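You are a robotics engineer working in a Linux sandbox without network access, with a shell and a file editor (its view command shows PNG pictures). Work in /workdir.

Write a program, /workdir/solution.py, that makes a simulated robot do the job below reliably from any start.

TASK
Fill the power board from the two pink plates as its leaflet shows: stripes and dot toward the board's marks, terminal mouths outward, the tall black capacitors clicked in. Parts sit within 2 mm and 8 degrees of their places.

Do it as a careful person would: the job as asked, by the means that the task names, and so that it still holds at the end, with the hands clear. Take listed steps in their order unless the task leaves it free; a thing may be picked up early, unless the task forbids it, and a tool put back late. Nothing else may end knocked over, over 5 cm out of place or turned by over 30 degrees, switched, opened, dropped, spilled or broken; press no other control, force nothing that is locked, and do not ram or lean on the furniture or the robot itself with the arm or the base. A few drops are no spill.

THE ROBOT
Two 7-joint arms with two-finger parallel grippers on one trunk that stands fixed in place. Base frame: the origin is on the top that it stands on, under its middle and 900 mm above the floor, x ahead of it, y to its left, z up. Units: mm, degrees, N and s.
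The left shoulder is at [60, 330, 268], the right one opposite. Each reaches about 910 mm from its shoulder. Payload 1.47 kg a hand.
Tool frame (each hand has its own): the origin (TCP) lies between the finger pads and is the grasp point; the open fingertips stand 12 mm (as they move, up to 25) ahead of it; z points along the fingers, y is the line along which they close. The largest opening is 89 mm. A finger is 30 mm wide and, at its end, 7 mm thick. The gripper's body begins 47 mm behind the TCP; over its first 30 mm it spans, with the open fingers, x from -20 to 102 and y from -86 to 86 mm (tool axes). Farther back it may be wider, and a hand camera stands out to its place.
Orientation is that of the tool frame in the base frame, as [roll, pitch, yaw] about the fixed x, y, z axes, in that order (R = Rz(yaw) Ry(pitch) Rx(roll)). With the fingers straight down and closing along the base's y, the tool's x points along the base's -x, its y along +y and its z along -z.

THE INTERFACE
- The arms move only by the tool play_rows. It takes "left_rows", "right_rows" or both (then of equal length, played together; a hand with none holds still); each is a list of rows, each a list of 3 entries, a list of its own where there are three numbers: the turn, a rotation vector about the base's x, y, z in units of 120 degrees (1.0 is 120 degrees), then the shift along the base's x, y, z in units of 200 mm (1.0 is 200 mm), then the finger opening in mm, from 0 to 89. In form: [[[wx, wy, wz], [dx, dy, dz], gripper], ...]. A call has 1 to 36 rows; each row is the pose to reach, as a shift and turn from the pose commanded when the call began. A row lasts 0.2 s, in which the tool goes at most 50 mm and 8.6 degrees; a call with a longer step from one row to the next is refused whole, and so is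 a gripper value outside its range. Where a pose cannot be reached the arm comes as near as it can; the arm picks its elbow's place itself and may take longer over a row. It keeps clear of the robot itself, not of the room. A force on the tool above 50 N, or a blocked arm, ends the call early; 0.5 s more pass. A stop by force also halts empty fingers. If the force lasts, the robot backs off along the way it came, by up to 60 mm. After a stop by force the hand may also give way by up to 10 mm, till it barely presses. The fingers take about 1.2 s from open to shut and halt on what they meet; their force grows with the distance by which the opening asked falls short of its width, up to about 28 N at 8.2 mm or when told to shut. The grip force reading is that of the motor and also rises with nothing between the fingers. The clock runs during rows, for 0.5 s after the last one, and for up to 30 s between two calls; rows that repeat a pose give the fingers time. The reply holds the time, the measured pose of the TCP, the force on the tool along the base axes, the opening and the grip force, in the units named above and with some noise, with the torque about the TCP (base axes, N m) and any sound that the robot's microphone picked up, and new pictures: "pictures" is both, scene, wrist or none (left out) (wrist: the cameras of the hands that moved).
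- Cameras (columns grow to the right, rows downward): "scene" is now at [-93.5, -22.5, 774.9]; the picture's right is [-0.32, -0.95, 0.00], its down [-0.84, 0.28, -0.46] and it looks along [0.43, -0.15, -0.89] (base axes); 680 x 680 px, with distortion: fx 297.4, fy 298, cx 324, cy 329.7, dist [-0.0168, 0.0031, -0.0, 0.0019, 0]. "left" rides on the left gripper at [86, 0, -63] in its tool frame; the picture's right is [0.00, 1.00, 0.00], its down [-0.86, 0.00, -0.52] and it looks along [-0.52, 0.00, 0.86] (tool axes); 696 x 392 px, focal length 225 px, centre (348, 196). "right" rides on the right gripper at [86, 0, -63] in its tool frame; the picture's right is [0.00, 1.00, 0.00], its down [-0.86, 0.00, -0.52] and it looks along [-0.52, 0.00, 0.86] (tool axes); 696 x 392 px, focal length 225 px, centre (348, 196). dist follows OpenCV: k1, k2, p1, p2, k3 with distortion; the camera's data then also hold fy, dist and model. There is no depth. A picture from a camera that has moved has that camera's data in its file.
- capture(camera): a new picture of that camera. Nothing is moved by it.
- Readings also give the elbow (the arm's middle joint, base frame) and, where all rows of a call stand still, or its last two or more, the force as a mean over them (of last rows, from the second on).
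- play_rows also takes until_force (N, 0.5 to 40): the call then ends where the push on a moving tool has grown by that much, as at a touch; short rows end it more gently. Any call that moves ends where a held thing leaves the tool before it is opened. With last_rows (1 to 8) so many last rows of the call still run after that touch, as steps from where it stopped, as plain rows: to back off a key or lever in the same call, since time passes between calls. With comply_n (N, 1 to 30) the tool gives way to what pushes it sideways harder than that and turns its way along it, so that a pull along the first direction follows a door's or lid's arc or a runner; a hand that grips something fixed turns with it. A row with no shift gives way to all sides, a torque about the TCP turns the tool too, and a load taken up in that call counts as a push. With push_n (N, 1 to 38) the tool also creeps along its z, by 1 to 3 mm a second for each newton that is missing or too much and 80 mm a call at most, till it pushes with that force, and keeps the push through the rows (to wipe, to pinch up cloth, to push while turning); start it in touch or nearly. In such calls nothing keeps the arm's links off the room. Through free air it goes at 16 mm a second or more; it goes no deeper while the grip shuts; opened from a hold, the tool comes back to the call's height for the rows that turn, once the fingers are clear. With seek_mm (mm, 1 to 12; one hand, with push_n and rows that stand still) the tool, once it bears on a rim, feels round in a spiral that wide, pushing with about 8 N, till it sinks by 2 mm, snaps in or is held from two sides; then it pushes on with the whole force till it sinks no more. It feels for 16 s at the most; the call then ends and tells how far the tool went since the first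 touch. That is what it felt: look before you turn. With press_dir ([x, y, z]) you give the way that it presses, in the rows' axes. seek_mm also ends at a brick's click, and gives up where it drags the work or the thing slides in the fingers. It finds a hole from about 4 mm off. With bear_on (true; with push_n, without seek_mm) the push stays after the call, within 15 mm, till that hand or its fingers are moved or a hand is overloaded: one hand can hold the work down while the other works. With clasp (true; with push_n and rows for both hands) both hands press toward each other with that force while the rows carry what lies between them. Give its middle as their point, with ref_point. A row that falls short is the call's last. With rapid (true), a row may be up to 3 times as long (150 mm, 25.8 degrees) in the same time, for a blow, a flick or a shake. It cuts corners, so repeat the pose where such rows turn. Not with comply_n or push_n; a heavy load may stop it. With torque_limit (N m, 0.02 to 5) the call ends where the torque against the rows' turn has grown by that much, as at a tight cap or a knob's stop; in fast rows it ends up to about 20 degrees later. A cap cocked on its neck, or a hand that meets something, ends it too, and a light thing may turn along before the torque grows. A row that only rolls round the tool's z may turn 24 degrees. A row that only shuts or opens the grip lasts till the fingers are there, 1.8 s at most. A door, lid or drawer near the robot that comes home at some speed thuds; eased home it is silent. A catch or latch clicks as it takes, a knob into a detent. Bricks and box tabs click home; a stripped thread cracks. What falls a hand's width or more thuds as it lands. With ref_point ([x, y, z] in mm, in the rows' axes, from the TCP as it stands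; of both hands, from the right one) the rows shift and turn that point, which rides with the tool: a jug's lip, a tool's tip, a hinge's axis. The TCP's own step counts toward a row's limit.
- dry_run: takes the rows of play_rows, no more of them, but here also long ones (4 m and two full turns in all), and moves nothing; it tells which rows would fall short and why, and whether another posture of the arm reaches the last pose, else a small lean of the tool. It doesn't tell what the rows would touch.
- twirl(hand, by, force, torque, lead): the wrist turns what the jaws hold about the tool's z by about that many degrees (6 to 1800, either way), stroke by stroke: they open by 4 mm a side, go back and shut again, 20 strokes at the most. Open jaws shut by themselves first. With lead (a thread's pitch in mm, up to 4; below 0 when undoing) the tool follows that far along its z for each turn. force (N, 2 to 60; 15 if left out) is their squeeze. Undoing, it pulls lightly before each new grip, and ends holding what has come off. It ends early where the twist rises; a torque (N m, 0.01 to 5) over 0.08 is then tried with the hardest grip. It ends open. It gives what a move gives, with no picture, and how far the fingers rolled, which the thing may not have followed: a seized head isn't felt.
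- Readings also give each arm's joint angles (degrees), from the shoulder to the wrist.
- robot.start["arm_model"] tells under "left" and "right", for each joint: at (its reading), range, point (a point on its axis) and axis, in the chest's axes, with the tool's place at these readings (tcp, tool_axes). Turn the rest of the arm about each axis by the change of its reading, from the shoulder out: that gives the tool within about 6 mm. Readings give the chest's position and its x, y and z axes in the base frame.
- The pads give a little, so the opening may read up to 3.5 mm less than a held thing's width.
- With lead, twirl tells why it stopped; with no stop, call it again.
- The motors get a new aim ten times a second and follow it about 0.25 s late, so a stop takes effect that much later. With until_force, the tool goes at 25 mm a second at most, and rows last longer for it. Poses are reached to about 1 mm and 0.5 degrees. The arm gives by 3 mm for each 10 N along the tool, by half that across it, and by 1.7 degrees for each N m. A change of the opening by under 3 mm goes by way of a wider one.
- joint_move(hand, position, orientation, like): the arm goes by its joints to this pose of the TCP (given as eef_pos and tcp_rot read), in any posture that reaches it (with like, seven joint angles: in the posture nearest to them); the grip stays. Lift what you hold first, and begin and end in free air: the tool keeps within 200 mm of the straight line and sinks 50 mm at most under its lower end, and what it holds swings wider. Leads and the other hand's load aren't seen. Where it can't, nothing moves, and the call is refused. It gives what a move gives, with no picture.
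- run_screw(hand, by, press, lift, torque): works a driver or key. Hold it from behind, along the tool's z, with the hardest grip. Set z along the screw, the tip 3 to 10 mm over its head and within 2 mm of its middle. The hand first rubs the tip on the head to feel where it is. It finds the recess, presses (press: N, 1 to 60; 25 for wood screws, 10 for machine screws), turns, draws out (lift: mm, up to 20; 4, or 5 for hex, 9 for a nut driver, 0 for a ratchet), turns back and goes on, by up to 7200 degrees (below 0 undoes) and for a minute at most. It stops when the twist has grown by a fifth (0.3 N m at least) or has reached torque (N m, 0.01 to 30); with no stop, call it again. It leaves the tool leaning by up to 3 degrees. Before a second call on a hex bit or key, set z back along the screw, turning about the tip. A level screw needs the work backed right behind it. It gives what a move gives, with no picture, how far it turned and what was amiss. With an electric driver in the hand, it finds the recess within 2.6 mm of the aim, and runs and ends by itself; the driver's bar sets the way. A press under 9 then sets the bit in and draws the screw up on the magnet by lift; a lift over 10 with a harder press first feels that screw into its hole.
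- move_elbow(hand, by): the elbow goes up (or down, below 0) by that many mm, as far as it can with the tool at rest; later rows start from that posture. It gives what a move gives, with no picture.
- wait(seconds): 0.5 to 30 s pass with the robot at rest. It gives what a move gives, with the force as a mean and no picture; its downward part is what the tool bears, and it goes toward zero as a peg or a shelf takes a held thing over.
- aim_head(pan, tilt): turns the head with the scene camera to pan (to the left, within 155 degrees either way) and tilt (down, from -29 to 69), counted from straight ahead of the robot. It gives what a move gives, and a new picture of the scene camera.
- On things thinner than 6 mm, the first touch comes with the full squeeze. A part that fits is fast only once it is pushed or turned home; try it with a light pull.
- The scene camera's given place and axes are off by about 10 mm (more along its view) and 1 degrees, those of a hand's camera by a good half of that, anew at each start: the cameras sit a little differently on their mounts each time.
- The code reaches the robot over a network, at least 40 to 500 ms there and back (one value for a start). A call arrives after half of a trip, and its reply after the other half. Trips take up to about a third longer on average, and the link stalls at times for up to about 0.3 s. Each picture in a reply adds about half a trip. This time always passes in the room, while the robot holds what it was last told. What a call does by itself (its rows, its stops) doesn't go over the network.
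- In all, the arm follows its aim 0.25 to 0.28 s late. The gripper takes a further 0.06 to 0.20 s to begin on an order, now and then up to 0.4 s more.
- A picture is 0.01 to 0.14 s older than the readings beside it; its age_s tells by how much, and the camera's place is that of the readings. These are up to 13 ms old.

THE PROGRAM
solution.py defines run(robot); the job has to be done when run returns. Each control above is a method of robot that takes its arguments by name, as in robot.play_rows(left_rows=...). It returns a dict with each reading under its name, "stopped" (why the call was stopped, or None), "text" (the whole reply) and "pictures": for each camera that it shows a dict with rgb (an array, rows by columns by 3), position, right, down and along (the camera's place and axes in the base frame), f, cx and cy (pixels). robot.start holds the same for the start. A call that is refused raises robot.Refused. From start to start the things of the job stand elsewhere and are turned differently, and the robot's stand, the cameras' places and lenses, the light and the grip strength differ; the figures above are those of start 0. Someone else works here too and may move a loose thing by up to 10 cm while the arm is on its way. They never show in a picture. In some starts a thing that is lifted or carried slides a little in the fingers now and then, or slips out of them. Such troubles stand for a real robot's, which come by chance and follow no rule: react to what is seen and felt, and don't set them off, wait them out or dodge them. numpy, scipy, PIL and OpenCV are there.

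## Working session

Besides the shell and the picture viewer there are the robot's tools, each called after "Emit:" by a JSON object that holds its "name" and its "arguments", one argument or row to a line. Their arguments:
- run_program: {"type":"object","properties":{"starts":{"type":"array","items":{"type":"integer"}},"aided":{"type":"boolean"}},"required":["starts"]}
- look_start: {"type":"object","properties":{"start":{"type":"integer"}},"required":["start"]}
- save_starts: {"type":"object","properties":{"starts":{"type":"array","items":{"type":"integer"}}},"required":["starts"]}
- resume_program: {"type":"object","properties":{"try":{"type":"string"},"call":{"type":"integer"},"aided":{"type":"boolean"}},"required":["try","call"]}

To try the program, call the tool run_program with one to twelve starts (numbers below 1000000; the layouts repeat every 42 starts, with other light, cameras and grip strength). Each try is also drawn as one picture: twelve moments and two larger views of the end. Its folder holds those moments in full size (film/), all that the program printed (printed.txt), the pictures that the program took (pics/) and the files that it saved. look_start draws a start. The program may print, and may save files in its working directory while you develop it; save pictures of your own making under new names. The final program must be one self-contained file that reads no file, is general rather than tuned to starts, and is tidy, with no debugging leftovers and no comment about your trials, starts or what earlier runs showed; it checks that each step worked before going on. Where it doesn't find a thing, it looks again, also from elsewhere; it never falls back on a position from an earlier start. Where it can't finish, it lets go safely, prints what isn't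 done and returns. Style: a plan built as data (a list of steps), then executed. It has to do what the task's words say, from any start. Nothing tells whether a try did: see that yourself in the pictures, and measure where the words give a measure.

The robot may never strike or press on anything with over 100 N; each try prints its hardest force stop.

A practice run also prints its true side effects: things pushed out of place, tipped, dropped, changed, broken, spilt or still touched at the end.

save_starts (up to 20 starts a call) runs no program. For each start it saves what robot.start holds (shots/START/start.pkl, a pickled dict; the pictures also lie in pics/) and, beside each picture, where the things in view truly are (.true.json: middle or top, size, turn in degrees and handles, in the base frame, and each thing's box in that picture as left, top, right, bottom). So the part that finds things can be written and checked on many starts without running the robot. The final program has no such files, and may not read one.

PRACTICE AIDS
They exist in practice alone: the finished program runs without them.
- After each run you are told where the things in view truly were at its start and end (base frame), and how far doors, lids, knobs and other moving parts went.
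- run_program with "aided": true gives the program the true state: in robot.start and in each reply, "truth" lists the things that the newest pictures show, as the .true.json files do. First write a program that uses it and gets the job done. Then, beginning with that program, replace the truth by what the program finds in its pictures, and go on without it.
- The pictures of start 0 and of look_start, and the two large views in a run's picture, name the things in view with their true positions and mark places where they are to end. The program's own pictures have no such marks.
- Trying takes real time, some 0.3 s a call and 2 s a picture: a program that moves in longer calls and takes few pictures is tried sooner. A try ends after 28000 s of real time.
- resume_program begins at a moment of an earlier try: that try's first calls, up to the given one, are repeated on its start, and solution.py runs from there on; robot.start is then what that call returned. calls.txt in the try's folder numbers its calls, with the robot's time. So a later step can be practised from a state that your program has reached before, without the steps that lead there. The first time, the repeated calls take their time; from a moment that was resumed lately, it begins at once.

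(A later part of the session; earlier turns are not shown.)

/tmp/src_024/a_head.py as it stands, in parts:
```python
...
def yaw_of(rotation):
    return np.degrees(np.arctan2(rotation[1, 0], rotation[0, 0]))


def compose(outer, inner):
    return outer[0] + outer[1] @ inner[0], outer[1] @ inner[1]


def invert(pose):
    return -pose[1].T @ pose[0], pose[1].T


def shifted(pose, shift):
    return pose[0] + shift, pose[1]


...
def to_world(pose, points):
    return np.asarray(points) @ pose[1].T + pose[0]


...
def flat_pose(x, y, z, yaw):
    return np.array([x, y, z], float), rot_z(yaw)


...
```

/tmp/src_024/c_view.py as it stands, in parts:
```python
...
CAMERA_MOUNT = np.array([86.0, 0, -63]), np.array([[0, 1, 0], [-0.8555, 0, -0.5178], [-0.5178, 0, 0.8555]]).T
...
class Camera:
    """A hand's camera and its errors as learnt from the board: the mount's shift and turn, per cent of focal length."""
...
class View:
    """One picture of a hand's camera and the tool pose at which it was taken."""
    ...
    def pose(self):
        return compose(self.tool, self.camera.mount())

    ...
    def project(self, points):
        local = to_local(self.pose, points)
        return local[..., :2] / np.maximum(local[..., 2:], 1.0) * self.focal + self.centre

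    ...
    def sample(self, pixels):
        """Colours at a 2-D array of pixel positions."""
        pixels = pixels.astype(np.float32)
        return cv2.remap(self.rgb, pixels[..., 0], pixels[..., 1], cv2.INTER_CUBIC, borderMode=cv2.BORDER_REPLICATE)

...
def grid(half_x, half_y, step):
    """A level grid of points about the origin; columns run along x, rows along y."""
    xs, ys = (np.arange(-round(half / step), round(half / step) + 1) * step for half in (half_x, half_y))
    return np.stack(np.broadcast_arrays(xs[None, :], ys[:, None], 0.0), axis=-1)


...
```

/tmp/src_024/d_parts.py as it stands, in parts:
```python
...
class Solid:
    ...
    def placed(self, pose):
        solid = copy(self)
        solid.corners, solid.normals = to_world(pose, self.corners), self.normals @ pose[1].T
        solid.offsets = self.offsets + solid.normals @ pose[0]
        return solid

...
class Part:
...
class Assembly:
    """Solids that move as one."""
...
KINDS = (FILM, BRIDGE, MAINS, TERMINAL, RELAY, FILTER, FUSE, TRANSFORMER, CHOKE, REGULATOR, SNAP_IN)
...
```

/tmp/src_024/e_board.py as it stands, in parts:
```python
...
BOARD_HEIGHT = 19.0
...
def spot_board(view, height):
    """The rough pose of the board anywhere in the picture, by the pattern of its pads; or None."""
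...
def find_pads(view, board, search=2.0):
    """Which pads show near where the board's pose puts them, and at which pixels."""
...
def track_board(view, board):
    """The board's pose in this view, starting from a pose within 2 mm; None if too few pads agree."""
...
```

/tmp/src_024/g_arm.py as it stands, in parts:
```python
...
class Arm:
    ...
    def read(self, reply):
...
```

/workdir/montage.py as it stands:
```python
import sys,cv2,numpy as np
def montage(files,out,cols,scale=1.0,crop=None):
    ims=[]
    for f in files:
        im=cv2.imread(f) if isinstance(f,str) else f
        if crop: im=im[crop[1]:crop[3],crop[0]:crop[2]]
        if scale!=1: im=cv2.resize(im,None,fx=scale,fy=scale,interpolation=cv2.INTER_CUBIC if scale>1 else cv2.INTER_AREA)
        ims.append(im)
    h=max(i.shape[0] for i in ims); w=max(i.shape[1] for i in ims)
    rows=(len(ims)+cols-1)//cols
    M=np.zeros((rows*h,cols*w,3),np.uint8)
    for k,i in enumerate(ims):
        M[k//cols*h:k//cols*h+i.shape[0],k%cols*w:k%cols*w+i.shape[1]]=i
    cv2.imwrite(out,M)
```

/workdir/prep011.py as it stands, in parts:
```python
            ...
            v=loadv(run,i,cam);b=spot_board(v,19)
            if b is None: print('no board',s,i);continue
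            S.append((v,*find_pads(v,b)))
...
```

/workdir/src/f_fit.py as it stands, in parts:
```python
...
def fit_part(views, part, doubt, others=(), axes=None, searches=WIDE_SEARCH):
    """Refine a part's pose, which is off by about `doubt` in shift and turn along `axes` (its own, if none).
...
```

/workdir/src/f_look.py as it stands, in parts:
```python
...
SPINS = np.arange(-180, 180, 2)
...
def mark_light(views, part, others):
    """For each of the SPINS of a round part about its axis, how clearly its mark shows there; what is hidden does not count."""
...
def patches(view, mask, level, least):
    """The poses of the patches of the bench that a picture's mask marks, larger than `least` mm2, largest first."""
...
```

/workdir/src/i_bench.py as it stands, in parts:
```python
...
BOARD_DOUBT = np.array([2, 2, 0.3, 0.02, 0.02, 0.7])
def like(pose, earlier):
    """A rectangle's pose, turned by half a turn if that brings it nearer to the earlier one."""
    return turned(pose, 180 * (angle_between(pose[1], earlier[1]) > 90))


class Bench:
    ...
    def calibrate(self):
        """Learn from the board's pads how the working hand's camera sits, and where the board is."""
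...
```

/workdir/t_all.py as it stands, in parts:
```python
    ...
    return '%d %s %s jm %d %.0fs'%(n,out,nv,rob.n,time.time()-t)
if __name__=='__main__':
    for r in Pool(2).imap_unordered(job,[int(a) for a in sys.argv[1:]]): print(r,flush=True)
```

```bash
cd /workdir; cp solution.py /tmp/solution_026.py; rm -rf /tmp/src_026; cp -r src /tmp/src_026; cp solution.py solution_026.bak; ls runs/026_start357 runs/026_start357/film; ls runs/026_start357/pics | tail -12; du -sh runs; cat runs/026_start357/pics/$(ls runs/026_start357/pics | grep json | tail -1)
```

```text
runs/026_start357:
calls.txt
film
film.png
pics
printed.txt
solution.py

runs/026_start357/film:
00_0s.png
01_40s.png
02_77s.png
03_126s.png
04_176s.png
05_219s.png
06_308s.png
07_382s.png
08_532s.png
09_735s.png
10_816s.png
11_946s.png
604_right.json
604_right.png
609_right.json
609_right.png
611_right.json
611_right.png
613_right.json
613_right.png
616_right.json
616_right.png
618_right.json
618_right.png
2.2G	runs
{"position": [299.1, -204.5, 182.9], "right": [-0.3423, -0.9397, 0.0008], "down": [-0.8767, 0.3196, 0.3596], "along": [-0.338, 0.1224, -0.9331], "f": 224.6, "cx": 348.0, "cy": 196.0, "age_s": 0.043}
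```

View /workdir/runs/026_start357/film.png

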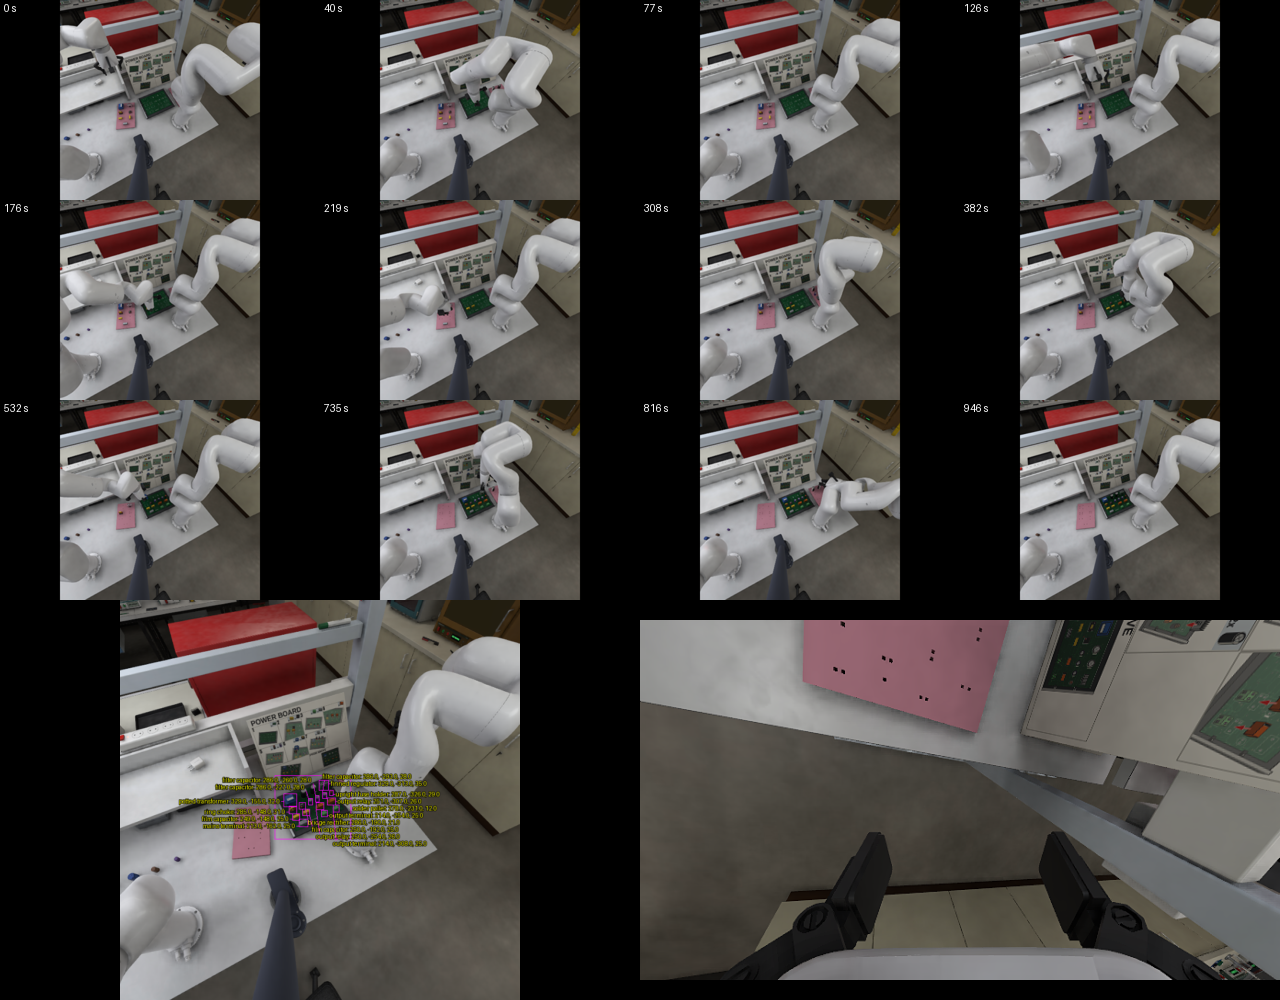

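```bash
cd /workdir && export OMP_NUM_THREADS=1 OPENBLAS_NUM_THREADS=1 && grep -n "SNAP_IN" -A8 src/d_parts.py | head -40; head -5 runs/026_start357/calls.txt; grep -ci snap runs/026_start357/calls.txt; cat src/c_view.py | sed -n 1,80p
```

```text
199:SNAP_IN = Kind("snap-in capacitor", can_solids("black", 12.25, 39.6, 8.9), pin_pair(5), [(-14, 52), (30, 52)],
200-               round_spans(25, 15, 39), clicks=True,
201-               pointer=(np.c_[arc(11, np.arange(-36, 37, 3)), np.full(25, 39.6)], 1))
202-# In the order of the leaflet's steps.
203:KINDS = (FILM, BRIDGE, MAINS, TERMINAL, RELAY, FILTER, FUSE, TRANSFORMER, CHOKE, REGULATOR, SNAP_IN)
204-
205-
206-def rest_pose(kind, up, spot, yaw):
207-    """A part's pose on a level surface, with its middle over `spot` and the direction `up` of its frame on top.
208-
209-    A part on its side points with its pins toward `yaw`.
210-    """
211-    first = X if abs(up[2]) > 0.5 else -Z
1 0.8 s play_rows
2 2.2 s play_rows
3 4.9 s joint_move
4 7.6 s joint_move
5 9.4 s joint_move
0
# ---------------------------------------------------------------- pictures

# Ranges of log(red / green), log(blue / green) and log brightness, once the plates' pink is scaled to PINK.
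COLOURS = {
    "pink": ((0.36, 0.46), (0.08, 0.16), (4.3, 5.2)),
    "black": ((-0.08, 0.45), (-0.13, 0.14), (0.0, 4.22)),
    "dark": ((-0.1, 0.45), (-0.3, 0.14), (0.0, 3.75)),
    "grey": ((0.0, 0.25), (0.0, 0.09), (4.1, 5.1)),
    "white": ((-0.03, 0.26), (-0.04, 0.09), (4.5, 6.0)),
    "mirror": ((0.02, 0.35), (0.02, 0.14), (4.2, 6.0)),
    "steel": ((0.02, 0.34), (0.02, 0.14), (3.5, 6.0)),
    "blue": ((-0.4, 0.08), (0.33, 0.56), (3.6, 5.0)),
    "brown": ((0.33, 0.65), (-0.34, -0.08), (3.7, 4.85)),
    "copper": ((0.25, 0.85), (-1.05, -0.25), (3.5, 4.8)),
    "green": ((-0.52, -0.03), (-0.55, -0.25), (3.9, 5.1)),
    "orange": ((0.5, 0.82), (-0.85, -0.24), (4.0, 5.15)),
    "purple": ((0.22, 0.55), (0.28, 0.72), (3.8, 4.75)),
    "red": ((0.7, 1.2), (-0.1, 0.1), (4.3, 4.8)),
    "yellow": ((0.16, 0.42), (-1.25, -0.5), (4.0, 5.15)),
}
COLOUR_SLACK = np.array([0.06, 0.08, 0.2], np.float32)
PINK = np.array([160, 100, 115], np.float32)
colour_index = list(COLOURS).index
EDGE, FREE = -2, -1
CAMERA_MOUNT = np.array([86.0, 0, -63]), np.array([[0, 1, 0], [-0.8555, 0, -0.5178], [-0.5178, 0, 0.8555]]).T
CAMERA_DOUBT = np.array([6.0, 6.0, 6.0, 0.6, 0.6, 0.6, 0.7])


@dataclass
class Camera:
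    """A hand's camera and its errors as learnt from the board: the mount's shift and turn, per cent of focal length."""
    error: np.ndarray = field(default_factory=lambda: np.zeros(7))
    cast: np.ndarray = field(default_factory=lambda: np.ones(3, np.float32))
    pink: np.ndarray = field(default_factory=PINK.copy)

    def mount(self):
        return compose(CAMERA_MOUNT, (self.error[:3], rot_vec(self.error[3:6])))


class View:
    """One picture of a hand's camera and the tool pose at which it was taken."""

    def __init__(self, picture, tool, opening, camera):
        self.rgb = picture["rgb"].astype(np.float32)
        self.given_focal, self.centre = picture["f"], np.array([picture["cx"], picture["cy"]])
        self.tool, self.opening, self.camera = tool, opening, camera

    @property
    def pose(self):
        return compose(self.tool, self.camera.mount())

    @property
    def focal(self):
        return self.given_focal * (1 + self.camera.error[6] / 100)

    def project(self, points):
        local = to_local(self.pose, points)
        return local[..., :2] / np.maximum(local[..., 2:], 1.0) * self.focal + self.centre

    def rays(self, pixels):
        flat = (np.asarray(pixels, float) - self.centre) / self.focal
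        return np.concatenate([flat, np.ones(flat.shape[:-1] + (1,))], axis=-1) @ self.pose[1].T

    def on_level(self, pixels, height):
        origin, rays = self.pose[0], self.rays(pixels)
        return origin + rays * (height - origin[2]) / np.minimum(rays[..., 2:], -1e-3)

    def inside(self, pixels, margin=1):
        return np.all((pixels >= margin) & (pixels <= np.array(self.rgb.shape[1::-1]) - 1 - margin), axis=-1)

    def sample(self, pixels):
        """Colours at a 2-D array of pixel positions."""
        pixels = pixels.astype(np.float32)
        return cv2.remap(self.rgb, pixels[..., 0], pixels[..., 1], cv2.INTER_CUBIC, borderMode=cv2.BORDER_REPLICATE)

    @cached_property
    def balanced(self):
        """Red, green and blue without the camera's colour cast, which the white bench shows."""
        white = (self.rgb.max(axis=2) < 1.22 * self.rgb.min(axis=2)) & (self.rgb[..., 1] > 80)
        if white.mean() > 0.2:
```

```bash
cd /workdir && export OMP_NUM_THREADS=1 OPENBLAS_NUM_THREADS=1 && cat dev.py | head -30; cat src/f_fit.py; cat runs/026_start357/printed.txt
```

```text
import glob,pickle,numpy as np,cv2,time
exec(''.join(open(f).read() for f in sorted(glob.glob(__import__('os').environ.get('SRC','/workdir/src')+'/*.py'))))
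KEY=dict(zip('film bridge mains term relay filter fuse transformer choke reg snap'.split(),KINDS))
from montage import montage
np.set_printoptions(precision=2,suppress=True,linewidth=170)
def loadv(run,i,cam=None):
    d=pickle.load(open(glob.glob(f'/workdir/runs/{run}*/view{i:03d}.pkl')[0],'rb'))
    v=View(d,d['tool'],d['opening'],cam or Camera(np.r_[d['error'],0][:7]));v.hand=d['hand'];v.time=d['time'];return v
def crop(v,P,half=30,size=240,gain=1.3,draw=None):
    c=v.project(np.array(P,float));s=half*v.focal/to_local(v.pose,P)[2]
    k=size/2/s
    M=np.array([[-k,0,size/2+k*c[0]],[0,-k,size/2+k*c[1]]])
    im=cv2.warpAffine(np.clip(v.rgb*gain,0,255).astype(np.uint8)[:,:,::-1].copy(),M,(size,size),flags=cv2.INTER_CUBIC)
    for pts,col in (draw or []):
        for p in np.reshape(pts,(-1,2)): cv2.circle(im,tuple(np.round((M@np.r_[p,1])*16).astype(int)),12,col,-1,cv2.LINE_AA,4)
    return im
def lv(run,i):
    v=loadv(run,i);v.camera.pink=pickle.load(open(glob.glob(f'/workdir/runs/{run}*/view{i:03d}.pkl')[0],'rb'))['pink'];return v
def traits(v,P):
    v.colours;logs=np.log(v.rgb*(PINK/v.camera.pink)+15);T=np.dstack([logs[...,0]-logs[...,1],logs[...,2]-logs[...,1],logs.mean(2)])
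    p=np.round(v.project(P)).astype(int);return T[p[:,1].clip(0,391),p[:,0].clip(0,695)]
# ---------------------------------------------------------------- measuring a part by its edges

@lru_cache(maxsize=None)
def finger_solids(opening):
    return [Solid(rect(x[1] - x[0], y[1] - y[0], np.mean(x), np.mean(y)), *z, "black")
            for x, y, z in finger_boxes(opening)]


def covered(view, points, others):
    """Which points the fingers or other parts hide from the camera."""
    hidden = np.zeros(len(points), bool)
    eye, middle = view.pose[0], points.mean(axis=0)
    near = [(part.solids, part.pose) for part in others if rod_distance(part.pose[0][None], eye, middle, 0)[0] < 80]
    for solids, pose in [(finger_solids(round(view.opening, 1)), view.tool)] + near:
        origin = to_local(pose, eye)
        rays = to_local(pose, points) - origin
        for solid in solids:
            hidden |= solid.entry(origin, rays) < 1
    return hidden


def edge_samples(view, solids, pose, others):
    """Rows for points along a part's visible edges: the point and the edge's direction in its frame, and the tone."""
    eye = to_local(pose, view.pose[0])
    spacing = 1.5 * length(eye) / view.focal
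    rows = []
    for solid in solids:
        facing = solid.normals @ eye > solid.offsets
        for first, second, one, other in solid.edges:
            crease = solid.normals[one] @ solid.normals[other] < 0.7
            if facing[one] != facing[other] or (crease and facing[one]):
                way = solid.corners[second] - solid.corners[first]
                count = max(1, int(length(way) / spacing))
                shares = ((np.arange(count) + 0.5) / count)[slice(1, -1) if count > 3 else slice(None)]
                rows += [[*(solid.corners[first] + share * way), *(way / length(way)), solid.tone] for share in shares]
    rows = np.array(rows)
    rays = rows[:, :3] - eye
    depth = np.min([solid.entry(eye, rays) for solid in solids], axis=0)
    shown = depth > 1 - 0.5 / np.linalg.norm(rays, axis=1)
    world = to_world(pose, rows[:, :3])
    return rows[shown & view.inside(view.project(world), 6) & ~covered(view, world, others)]


def match_edges(view, pose, samples, search):
    """For each edge point the nearest edge in the picture: its pixel, the normal, and whether there is one."""
    points, directions, tones = samples[:, :3], samples[:, 3:6], samples[:, 6:7]
    pixels = view.project(to_world(pose, points))
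    along = view.project(to_world(pose, points + directions)) - pixels
    along /= np.maximum(np.linalg.norm(along, axis=1, keepdims=True), 1e-6)
    normals = along[:, ::-1] * (1, -1)
    steps = np.arange(-search - 0.75, search + 0.76, 0.25)
    line = pixels[:, None] + steps[None, :, None] * normals[:, None]
    profile = sum(view.sample(line + side * along[:, None]) for side in (-1, 0, 1)) / 3
    rise = profile[:, 4:] - profile[:, :-4]
    change = np.linalg.norm(rise, axis=2) * (rise.sum(axis=2) * tones >= 0)
    inner, steps = change[:, 1:-1], steps[3:-3]
    peaks = (inner >= change[:, :-2]) & (inner > change[:, 2:]) & (inner > 0.035 * view.rgb.mean())
    best = np.where(peaks, inner * np.exp(-(steps / search) ** 2), 0).argmax(axis=1)
    rows = np.arange(len(points))
    offset = steps[best] + 0.25 * peak_offset(*(change[rows, best + k] for k in range(3))).clip(-1, 1)
    return pixels + offset[:, None] * normals, normals, peaks[rows, best]


STANDING = np.array([5, 5, 0.02, 0.05, 0.05, 15])
NUDGED = np.array([2, 2, 0.3, 0.5, 0.5, 6])
WIDE_SEARCH = (4, 2.5, 1.5, 1.5)


def fit_part(views, part, doubt, others=(), axes=None, searches=WIDE_SEARCH):
    """Refine a part's pose, which is off by about `doubt` in shift and turn along `axes` (its own, if none).

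    Gives the pose and the share of its visible edges that the pictures bear out.
    """
    axes = part.pose[1] if axes is None else axes

    def moved(x):
        return part.pose[0] + axes @ x[:3], rot_vec(axes @ x[3:]) @ part.pose[1]

    def misfit(x):
        pose = moved(x)
        return np.concatenate([np.sum((view.project(to_world(pose, points)) - pixels) * normals, axis=1)
                               for view, points, pixels, normals in matches])

    change = np.zeros(6)
    for search in searches:
        matches, count = [], 0
        for view in views:
            samples = edge_samples(view, part.solids, moved(change), others)
            if len(samples):
                pixels, normals, found = match_edges(view, moved(change), samples, search)
                matches.append((view, samples[found, :3], pixels[found], normals[found]))
                count += len(samples)
        if count < 12:
            return part.pose, 0.0
        for scale in (search / 2, search / 3, search / 3):
            off = misfit(change)
            slope = np.array([misfit(change + 0.01 * unit) - off for unit in np.eye(6)]).T / 0.01
            weighted = slope.T / (1 + (off / scale) ** 2)
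            change = change - np.linalg.solve(weighted @ slope + np.diag(doubt ** -2.0), weighted @ off + change / doubt ** 2)
    return moved(change), np.sum(np.abs(misfit(change)) < 0.8) / count


Trouble in 'set the snap-in capacitor at (-14, 52)': the right arm was stopped on its way (stopped (right hand): the held thing left the tool; the commanded pose is now the measured one)
The board is filled.
```

```bash
cd /workdir && export OMP_NUM_THREADS=1 OPENBLAS_NUM_THREADS=1 && cat > snapchk.py <<'E'
"""snapchk.py RUN: the snap-ins in the last board pictures of each try, measured with free height and tilt, and drawn"""
import sys,json
from dev import *
from PIL import Image
from multiprocessing import Pool
def load(f,cam):
    d=json.load(open(f));d['rgb']=np.array(Image.open(f[:-4]+'png').convert('RGB'))
    R=Rotation.from_matrix(np.array([d['right'],d['down'],d['along']]).T).as_matrix()
    M=(CAMERA_MOUNT[0],Rotation.from_matrix(CAMERA_MOUNT[1]).as_matrix())
    return View(d,compose((np.array(d['position'],float),R),invert(M)),88.,cam)
def one(r):
    F=sorted(glob.glob(r+'/pics/*.json'),key=lambda f:int(f.split('/')[-1].split('_')[0]));hand=F[-1].split('_')[-1][:-5]
    F=[f for f in F if hand in f.split('/')[-1]];cam=Camera();S=[]
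    for f in F[2:9]:
        v=load(f,cam);b=spot_board(v,BOARD_HEIGHT)
        if b and len(S)<5: board=b;S.append((v,*find_pads(v,b)))
    board,mis=calibrate(cam,S,board);V=[load(f,cam) for f in F[-4:]]
    b=next((t for v in V if (t:=track_board(v,board) or ((s:=spot_board(v,BOARD_HEIGHT)) and track_board(v,s)))),None)
    if b is None: return r[-3:]+' no board',None
    parts=[Part(k,compose(b,flat_pose(*p,0,0))) for k in KINDS for p in k.places];out=[]
    for p in parts[-2:]:
        o=[q for q in parts if q is not p];pose,share=fit_part(V,p,np.array([3,3,4,3,3,8.]),o);d=compose(invert(p.pose),pose)
        out.append('off %s tilt %.1f stripe %+d share %.2f'%(np.round(d[0],1),np.degrees(np.arccos(min(1,d[1][2,2]))),SPINS[np.argmax(mark_light(V,Part(p.kind,(pose[0],p.pose[1])),o))],share))
    v=V[0];u,w=np.meshgrid(np.arange(-42,58,.33),np.arange(78,22,-.33));P=to_world(b,np.dstack([u,w,0*u+39.6]).reshape(-1,3)).reshape(*u.shape,3)
    im=v.sample(v.project(P));im=np.ascontiguousarray(np.clip(255*(im.clip(0)/np.percentile(im,99.5))**.7,0,255).astype(np.uint8)[...,::-1]);cv2.putText(im,r[-3:],(3,14),0,.5,(0,255,255),1)
    return r[-3:]+' | '+' | '.join(out),im
if __name__=='__main__':
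    R=Pool(2).map(one,sorted(glob.glob('runs/%s_*'%sys.argv[1])));print('\n'.join(t for t,_ in R));I=[i for _,i in R if i is not None];I+=[0*I[0]]*(-len(I)%3)
    cv2.imwrite('v/snap_%s.png'%sys.argv[1],np.vstack([np.hstack(I[i:i+3]) for i in range(0,len(I),3)]))
E
python snapchk.py 026
```

```text
337 no board
340 no board
344 no board
348 no board
350 no board
352 no board
357 no board
360 no board
364 | off [ 0.2 -0.1 -0.2] tilt 0.2 stripe -2 share 0.62 | off [ 0.4 -0.1  0.5] tilt 1.0 stripe +0 share 0.55
369 no board
372 no board
377 no board
```

```bash
cd /workdir && export OMP_NUM_THREADS=1 OPENBLAS_NUM_THREADS=1 && python - <<'E'
s=open('snapchk.py').read()
a=s.index("    b=next((t for v");b=s.index("    parts=[Part")
s=s[:a]+'''    solids=[x.placed(flat_pose(*p,0,0)) for k in KINDS[:-1] for p in k.places for x in k.solids];fits=[]
    for v in [None]+[load(f,cam) for f in F[-5:-4]]:
        starts=[board] if v is None else [shifted(flat_pose(*p[0][:2],BOARD_HEIGHT,yaw_of(like(p,board)[1])),d) for p in patches(v,v.greenish,BOARD_HEIGHT,9000)[:1] for d in grid(6,6,6).reshape(-1,3)]
        fits+=[fit_part(V,Assembly(solids,st),BOARD_DOUBT*3) for st in starts]
        if max(f[1] for f in fits)>.55: break
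    b,sh=max(fits,key=lambda f:f[1])
    if sh<.5: return r[-3:]+' no board %.2f'%sh,None
'''+s[b:]
open('snapchk.py','w').write(s)
E
python snapchk.py 026
```

```text
337 | off [-0.4 -0.4  0.5] tilt 0.6 stripe +2 share 0.78 | off [-0.9 -0.4  1. ] tilt 0.5 stripe +0 share 0.78
340 | off [-0.4 -0.9  0. ] tilt 1.1 stripe +4 share 0.83 | off [-1.1 -0.7  0.2] tilt 1.4 stripe +0 share 0.90
344 | off [ 0.1 -0.9  0.2] tilt 1.2 stripe +4 share 0.78 | off [-0.5 -1.1  0.1] tilt 1.6 stripe +6 share 0.78
348 | off [-0.2 -0.8  0.2] tilt 1.3 stripe +2 share 0.87 | off [-1. -1.  1.] tilt 1.1 stripe +4 share 0.88
350 | off [-0.3 -1.1  0.9] tilt 0.9 stripe +2 share 0.83 | off [-1.1 -1.2  1.3] tilt 0.9 stripe +2 share 0.84
352 | off [ 0.4 -0.8  1.3] tilt 0.5 stripe +2 share 0.81 | off [-0.5 -0.8  1.5] tilt 0.1 stripe +0 share 0.74
357 | off [-0.1 -0.8  1.1] tilt 0.7 stripe +2 share 0.86 | off [-0.9 -0.9  1.3] tilt 0.8 stripe +2 share 0.86
360 no board 0.31
364 | off [-0.  -0.2 -0.5] tilt 0.3 stripe -2 share 0.62 | off [-0.  -0.  -0.3] tilt 0.2 stripe +0 share 0.53
369 | off [-0.7 -1.2 -0.8] tilt 1.7 stripe +6 share 0.71 | off [-1.2 -1.1  0.2] tilt 1.5 stripe +6 share 0.82
372 | off [-0.4 -0.8  0.2] tilt 1.1 stripe +2 share 0.84 | off [-0.8 -0.8  0.7] tilt 1.0 stripe +2 share 0.84
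377 | off [-0.4 -0.7 -0.2] tilt 0.9 stripe +2 share 0.78 | off [-0.8 -0.7  0.2] tilt 0.5 stripe +2 share 0.78
```

View /workdir/v/snap_026.png

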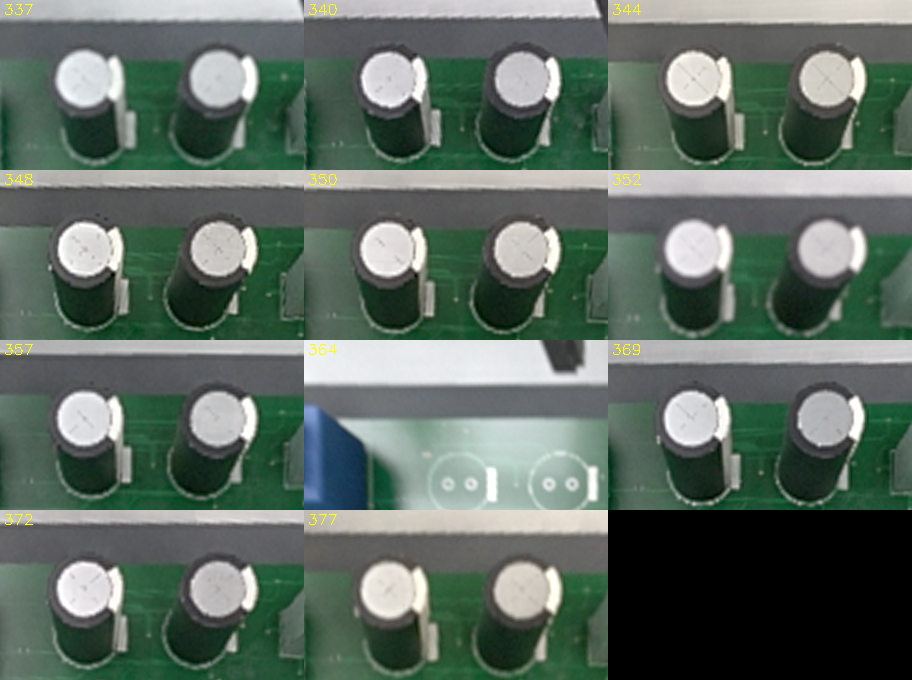

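```bash
cd /workdir && python - <<'E'
import glob,cv2,numpy as np
F=sorted(glob.glob('runs/026_start360/pics/*.png'),key=lambda f:int(f.split('/')[-1].split('_')[0]))
print(F[-5:])
I=[cv2.imread(f) for f in F[-4:]]
cv2.imwrite('v/e360.png',np.clip(np.vstack([np.hstack(I[:2]),np.hstack(I[2:])])*1.3,0,255).astype(np.uint8))
E
```

```text
['runs/026_start360/pics/513_right.png', 'runs/026_start360/pics/515_right.png', 'runs/026_start360/pics/517_right.png', 'runs/026_start360/pics/519_right.png', 'runs/026_start360/pics/522_right.png']
```

View /workdir/v/e360.png

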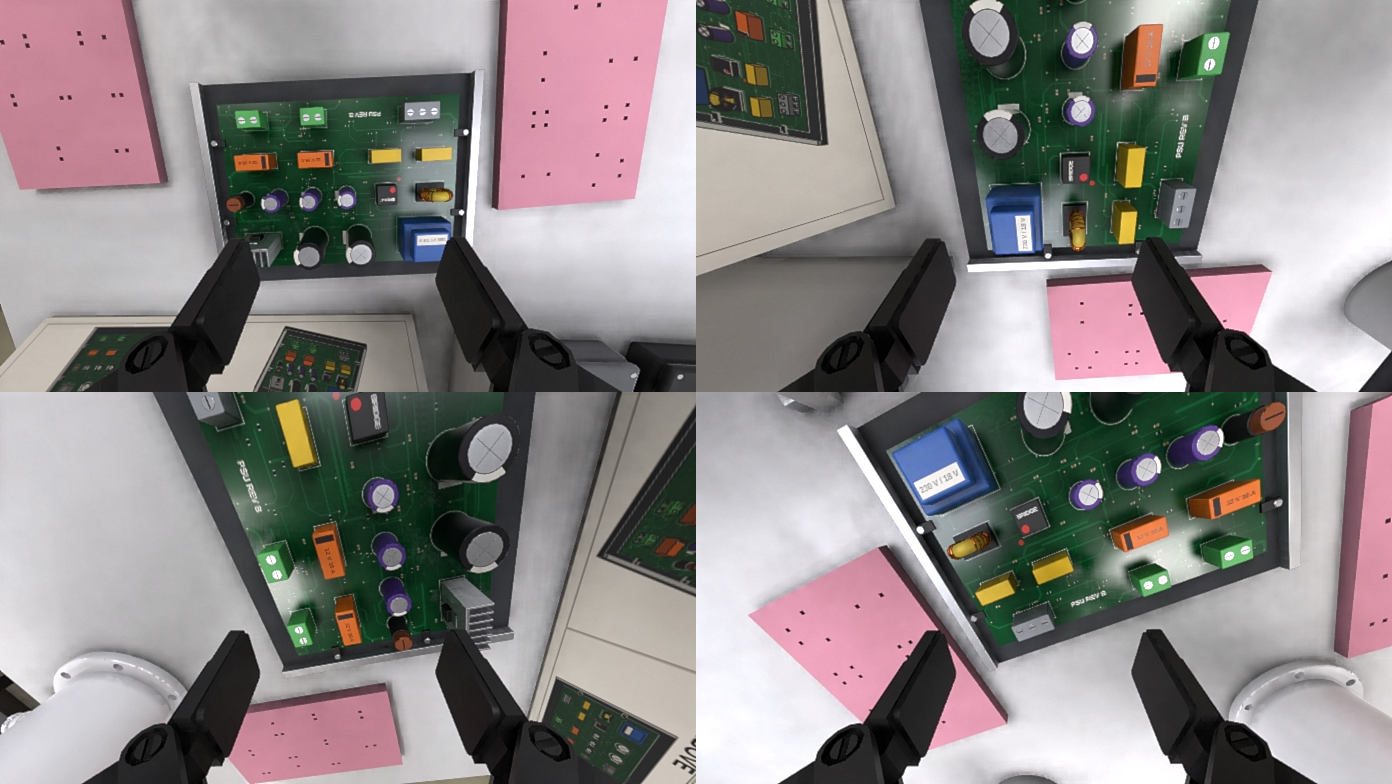

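```bash
cd /workdir && ls runs/026_start364/pics | grep png | sort -n | tail -24 | tr '\n' ' '; ls runs/026_start364/pics | grep -c png;  tail -32 runs/026_start364/calls.txt | tr '\n' ';'; for s in 337 357 377; do ls runs/026_start$s/pics | grep -c png; grep -c capture runs/026_start$s/calls.txt; done; grep -c capture runs/026_start364/calls.txt
```

```text
534_left.png 537_left.png 539_left.png 545_left.png 552_right.png 556_right.png 559_right.png 562_right.png 564_right.png 570_right.png 573_right.png 577_right.png 580_right.png 583_right.png 585_right.png 593_right.png 596_right.png 598_right.png 600_right.png 603_right.png 605_right.png 613_left.png 616_left.png 618_left.png 166
538 969.7 s play_rows;539 970.9 s play_rows;540 972.3 s play_rows;541 973.8 s play_rows;542 974.0 s capture;543 976.4 s play_rows;544 979.6 s joint_move;545 979.7 s capture;546 981.2 s joint_move;547 981.4 s capture;548 983.8 s joint_move;549 983.9 s capture;550 986.1 s joint_move;551 989.2 s joint_move;552 989.4 s capture;553 994.7 s joint_move;554 995.0 s capture;555 1005.0 s joint_move;556 1007.2 s joint_move;557 1009.9 s play_rows;558 1013.2 s joint_move;559 1015.3 s joint_move;560 1017.2 s joint_move;561 1017.4 s capture;562 1019.9 s joint_move;563 1022.0 s joint_move;564 1022.2 s capture;565 1025.5 s joint_move;566 1025.6 s capture;567 1036.5 s joint_move;568 1039.0 s joint_move;569 1040.6 s joint_move;135
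132
162
159
193
190
163
```

```bash
cd /workdir && python - <<'E'
import glob,cv2,numpy as np
I=[cv2.imread('runs/026_start364/pics/%s.png'%f) for f in ('598_right','600_right','613_left','616_left')]
cv2.imwrite('v/e364.png',np.clip(np.vstack([np.hstack(I[:2]),np.hstack(I[2:])])*1.3,0,255).astype(np.uint8))
E
```

```text
(no output)
```

View /workdir/v/e364.png

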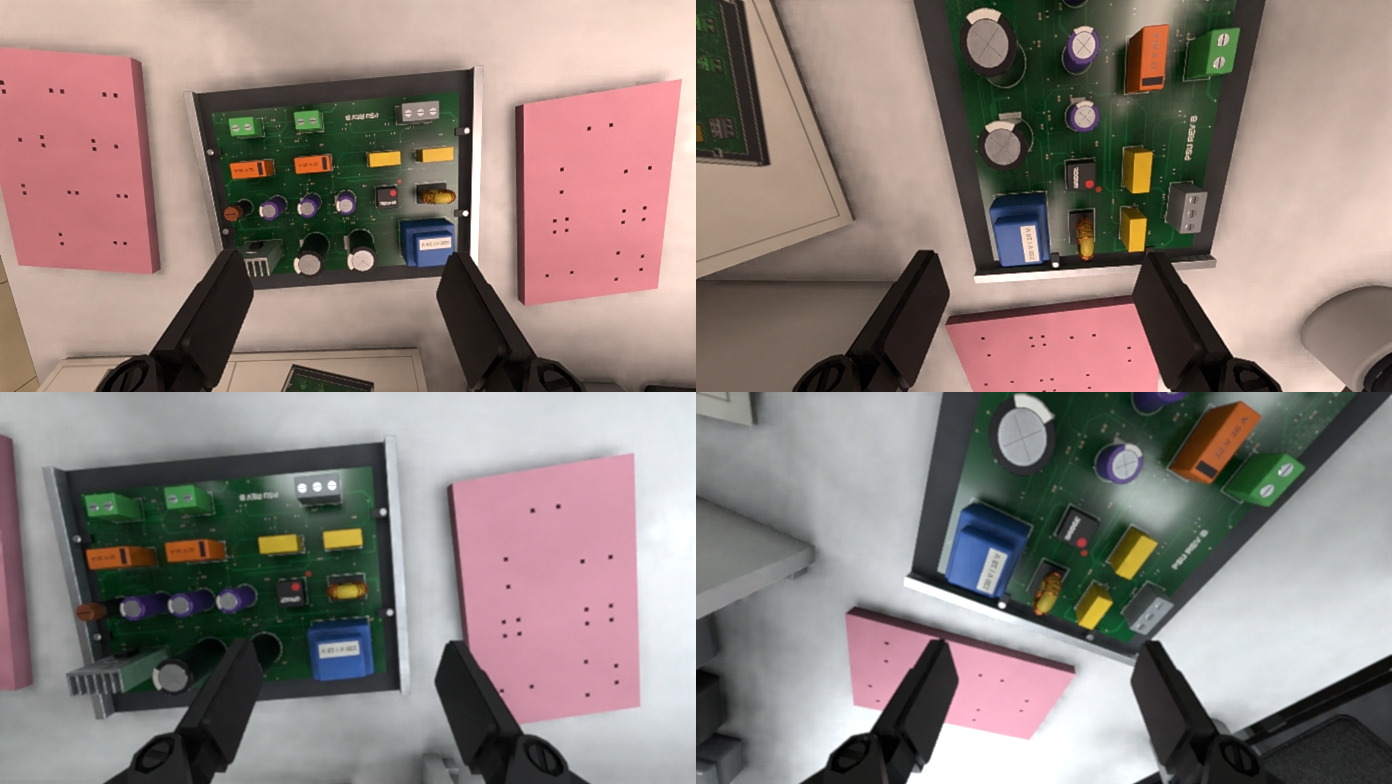

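```bash
cd /workdir; cat src/a_head.py src/g_arm.py
```

```text
"""Fill the power board from the two pink plates in the order of its leaflet.

Lengths are in mm, angles in degrees, forces in N. A pose is a pair (position, rotation matrix).
"""
from collections import Counter
from contextlib import contextmanager, suppress
from copy import copy
from dataclasses import dataclass, field, replace
from functools import cached_property, lru_cache
from heapq import heappop, heappush
from itertools import chain, islice, product

import cv2
import numpy as np
from scipy.ndimage import distance_transform_edt
from scipy.optimize import least_squares
from scipy.spatial.transform import Rotation

X, Y, Z = np.eye(3)
BASE = np.zeros(3), np.eye(3)


class Trouble(Exception):
    """A step did not work."""


class NoWay(Trouble):
    """An arm cannot get where it should, and has not tried."""


# ---------------------------------------------------------------- geometry

def rot_z(angle):
    c, s = np.cos(np.radians(angle)), np.sin(np.radians(angle))
    return np.array([[c, -s, 0], [s, c, 0], [0, 0, 1]])


def rot_y(angle):
    c, s = np.cos(np.radians(angle)), np.sin(np.radians(angle))
    return np.array([[c, 0, s], [0, 1, 0], [-s, 0, c]])


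def rot_vec(vector):
    return cv2.Rodrigues(np.radians(np.asarray(vector, float)))[0]


def turn_between(first, second):
    """The rotation vector that takes the first orientation to the second."""
    return Rotation.from_matrix(second @ first.T).as_rotvec(degrees=True)


def angle_between(first, second):
    return length(turn_between(first, second))


def wrap(angle):
    return (np.asarray(angle) + 180) % 360 - 180


def yaw_of(rotation):
    return np.degrees(np.arctan2(rotation[1, 0], rotation[0, 0]))


def compose(outer, inner):
    return outer[0] + outer[1] @ inner[0], outer[1] @ inner[1]


def invert(pose):
    return -pose[1].T @ pose[0], pose[1].T


def shifted(pose, shift):
    return pose[0] + shift, pose[1]


def turned(pose, angle):
    return pose[0], pose[1] @ rot_z(angle)


def to_world(pose, points):
    return np.asarray(points) @ pose[1].T + pose[0]


def to_local(pose, points):
    return (np.asarray(points) - pose[0]) @ pose[1]


def flat_pose(x, y, z, yaw):
    return np.array([x, y, z], float), rot_z(yaw)


def is_level(pose):
    return pose[1][2, 2] > 0.995


def pointing_down(heading, lean=0.0):
    """Tool orientation whose camera looks toward `heading`; lean > 0 lowers the camera's side."""
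    return rot_z(heading) @ rot_y(-lean) @ np.diag([-1.0, 1.0, -1.0])


def length(vector):
    return float(np.linalg.norm(vector))


# ---------------------------------------------------------------- moving an arm

WIDE_OPEN = 88.0
PINS_FREE = 11.0


def lift_offset(rotation, height, slant):
    """Straight up till the pins are free, and from there on either so or, with `slant`, back along the fingers."""
    return Z * height + slant * max(0, height - PINS_FREE) * rotation[:, 2] / min(rotation[2, 2], -0.6) * (1, 1, 0)


class Arm:
    """One arm: its latest readings, the pose last commanded, and its camera."""

    def __init__(self, robot, hand, furniture):
        self.robot, self.hand, self.furniture, self.camera = robot, hand, furniture, Camera()
        self.read(robot.start)
        self.aim, self.grip = self.pose, WIDE_OPEN
        self.load, self.sounds = None, []

    def call(self, control, **arguments):
        try:
            reply = getattr(self.robot, control)(**arguments)
        except self.robot.Refused as refusal:
            raise NoWay(f"the {self.hand} arm refused ({refusal})") from refusal
        self.sounds += (reply.get("heard") or "").replace(",", " ").split()
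        return reply

    def read(self, reply):
        def value(name):
            return np.array(reply[f"{self.hand}_{name}"], float)

        self.reply = reply
        self.pose = value("eef_pos"), Rotation.from_euler("xyz", value("tcp_rot"), degrees=True).as_matrix()
        self.joints, self.opening = value("joint angles"), float(value("grip_width"))
        self.force = value("wrist_force")

    def rows_to(self, pose, grip, step):
        shift, turn = pose[0] - self.aim[0], turn_between(self.aim[1], pose[1])
        count = int(np.clip(np.ceil(max(length(shift) / step, length(turn) / 6)), 1, 30))
        return [[(turn * k / count / 120).tolist(), (shift * k / count / 200).tolist(), float(grip)]
                for k in range(1, count + 1)]

    def move(self, pose=None, grip=None, step=20.0, rest=0, **options):
        """Go straight to the pose, `step` mm a row, and rest there for some rows; gives why it stopped, or None."""
        pose, self.grip = self.aim if pose is None else pose, self.grip if grip is None else grip
        rows = self.rows_to(pose, self.grip, step)
        self.read(self.call("play_rows", **{f"{self.hand}_rows": rows + rows[-1:] * rest}, **options))
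        stopped, way = self.reply["stopped"], pose[0] - self.aim[0]
        if stopped and "row's line" in stopped and length(way) > 0.01:
            self.aim = self.aim[0] + way * ((self.pose[0] - self.aim[0]) @ way) / (way @ way), pose[1]
        elif stopped or "measured one" in self.reply["text"]:
            self.aim = self.pose
        else:
            self.aim = pose
        return stopped

    def glide(self, pose, **options):
        """A straight move through free air that has to arrive."""
        stopped = self.move(pose, **options)
        if stopped or length(self.pose[0] - pose[0]) > 6:
            raise Trouble(f"the {self.hand} arm did not arrive ({stopped or 'it fell short'})")

    def swing(self, pose, joints):
        angles = Rotation.from_matrix(pose[1]).as_euler("xyz", degrees=True)
        self.read(self.call("joint_move", hand=self.hand, position=pose[0].tolist(), orientation=angles.tolist(),
                            like=joints.tolist()))
        self.aim = self.pose if self.reply["stopped"] else pose
        return self.reply["stopped"]

    def relax(self):
        """Make the pose that the tool has the commanded one."""
        try:
            self.swing(self.pose, self.joints)
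        except NoWay:
            self.aim = self.pose

    def rise(self, level=TALLEST_THING + 10):
        """Back away till hand and load are over that level: upward, and along the fingers if furniture is in the way."""
        self.relax()
        start, points = self.aim, to_world(self.aim, hand_points(self.opening, self.load))
        height = level - points[:, 2].min()
        if height > 0:
            ends = [lift_offset(start[1], height, slant) for slant in (False, True)]
            self.move(shifted(start, Z * min(height, PINS_FREE)), step=4)
            end = max(ends, key=lambda shift: gap(self.furniture, points + shift))
            self.move(shifted(start, end), step=12)

    def course(self, blocks):
        return Course(self.hand, self.opening, self.load, self.furniture, blocks)

    def pass_between(self, start, goal):
        """A move by the joints; if that is refused it is halved, and a short piece is made as a straight move."""
        pose = tool_pose(self.hand, goal)
        try:
            if self.swing(pose, goal):
                raise Trouble(f"the {self.hand} arm was stopped on its way ({self.reply['stopped']})")
        except NoWay:
            if np.abs(goal - start).max() < 20:
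                self.glide(pose)
            else:
                self.pass_between(start, (start + goal) / 2)
                self.pass_between((start + goal) / 2, goal)

    def travel(self, choices, blocks=BENCH_TOP):
        """Go to one of the postures by the joints, on a way that is clear of the furniture and the blocks."""
        stops = self.course(blocks).route(self.joints, choices)
        if stops is None:
            raise NoWay(f"the {self.hand} arm has no free way")
        for stop in stops:
            for joints in split_leg(self.hand, self.joints, stop):
                self.pass_between(self.joints, joints)

    def go_to(self, pose):
        course = self.course(BENCH_TOP)
        self.travel(joints for joints in postures(self.hand, pose, self.joints) if course.leeway(joints) > 2)

    def look(self):
        picture = self.call("capture", camera=self.hand)["pictures"][self.hand]
        return View(picture, self.pose, self.opening, self.camera)

    def look_at(self, target, distance, heading, lean):
        """Take a picture with the target in the middle of it."""
        rotation = pointing_down(heading, lean)
        self.go_to((target - rotation @ (CAMERA_MOUNT[0] + CAMERA_MOUNT[1][:, 2] * distance), rotation))
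        return self.look()
```

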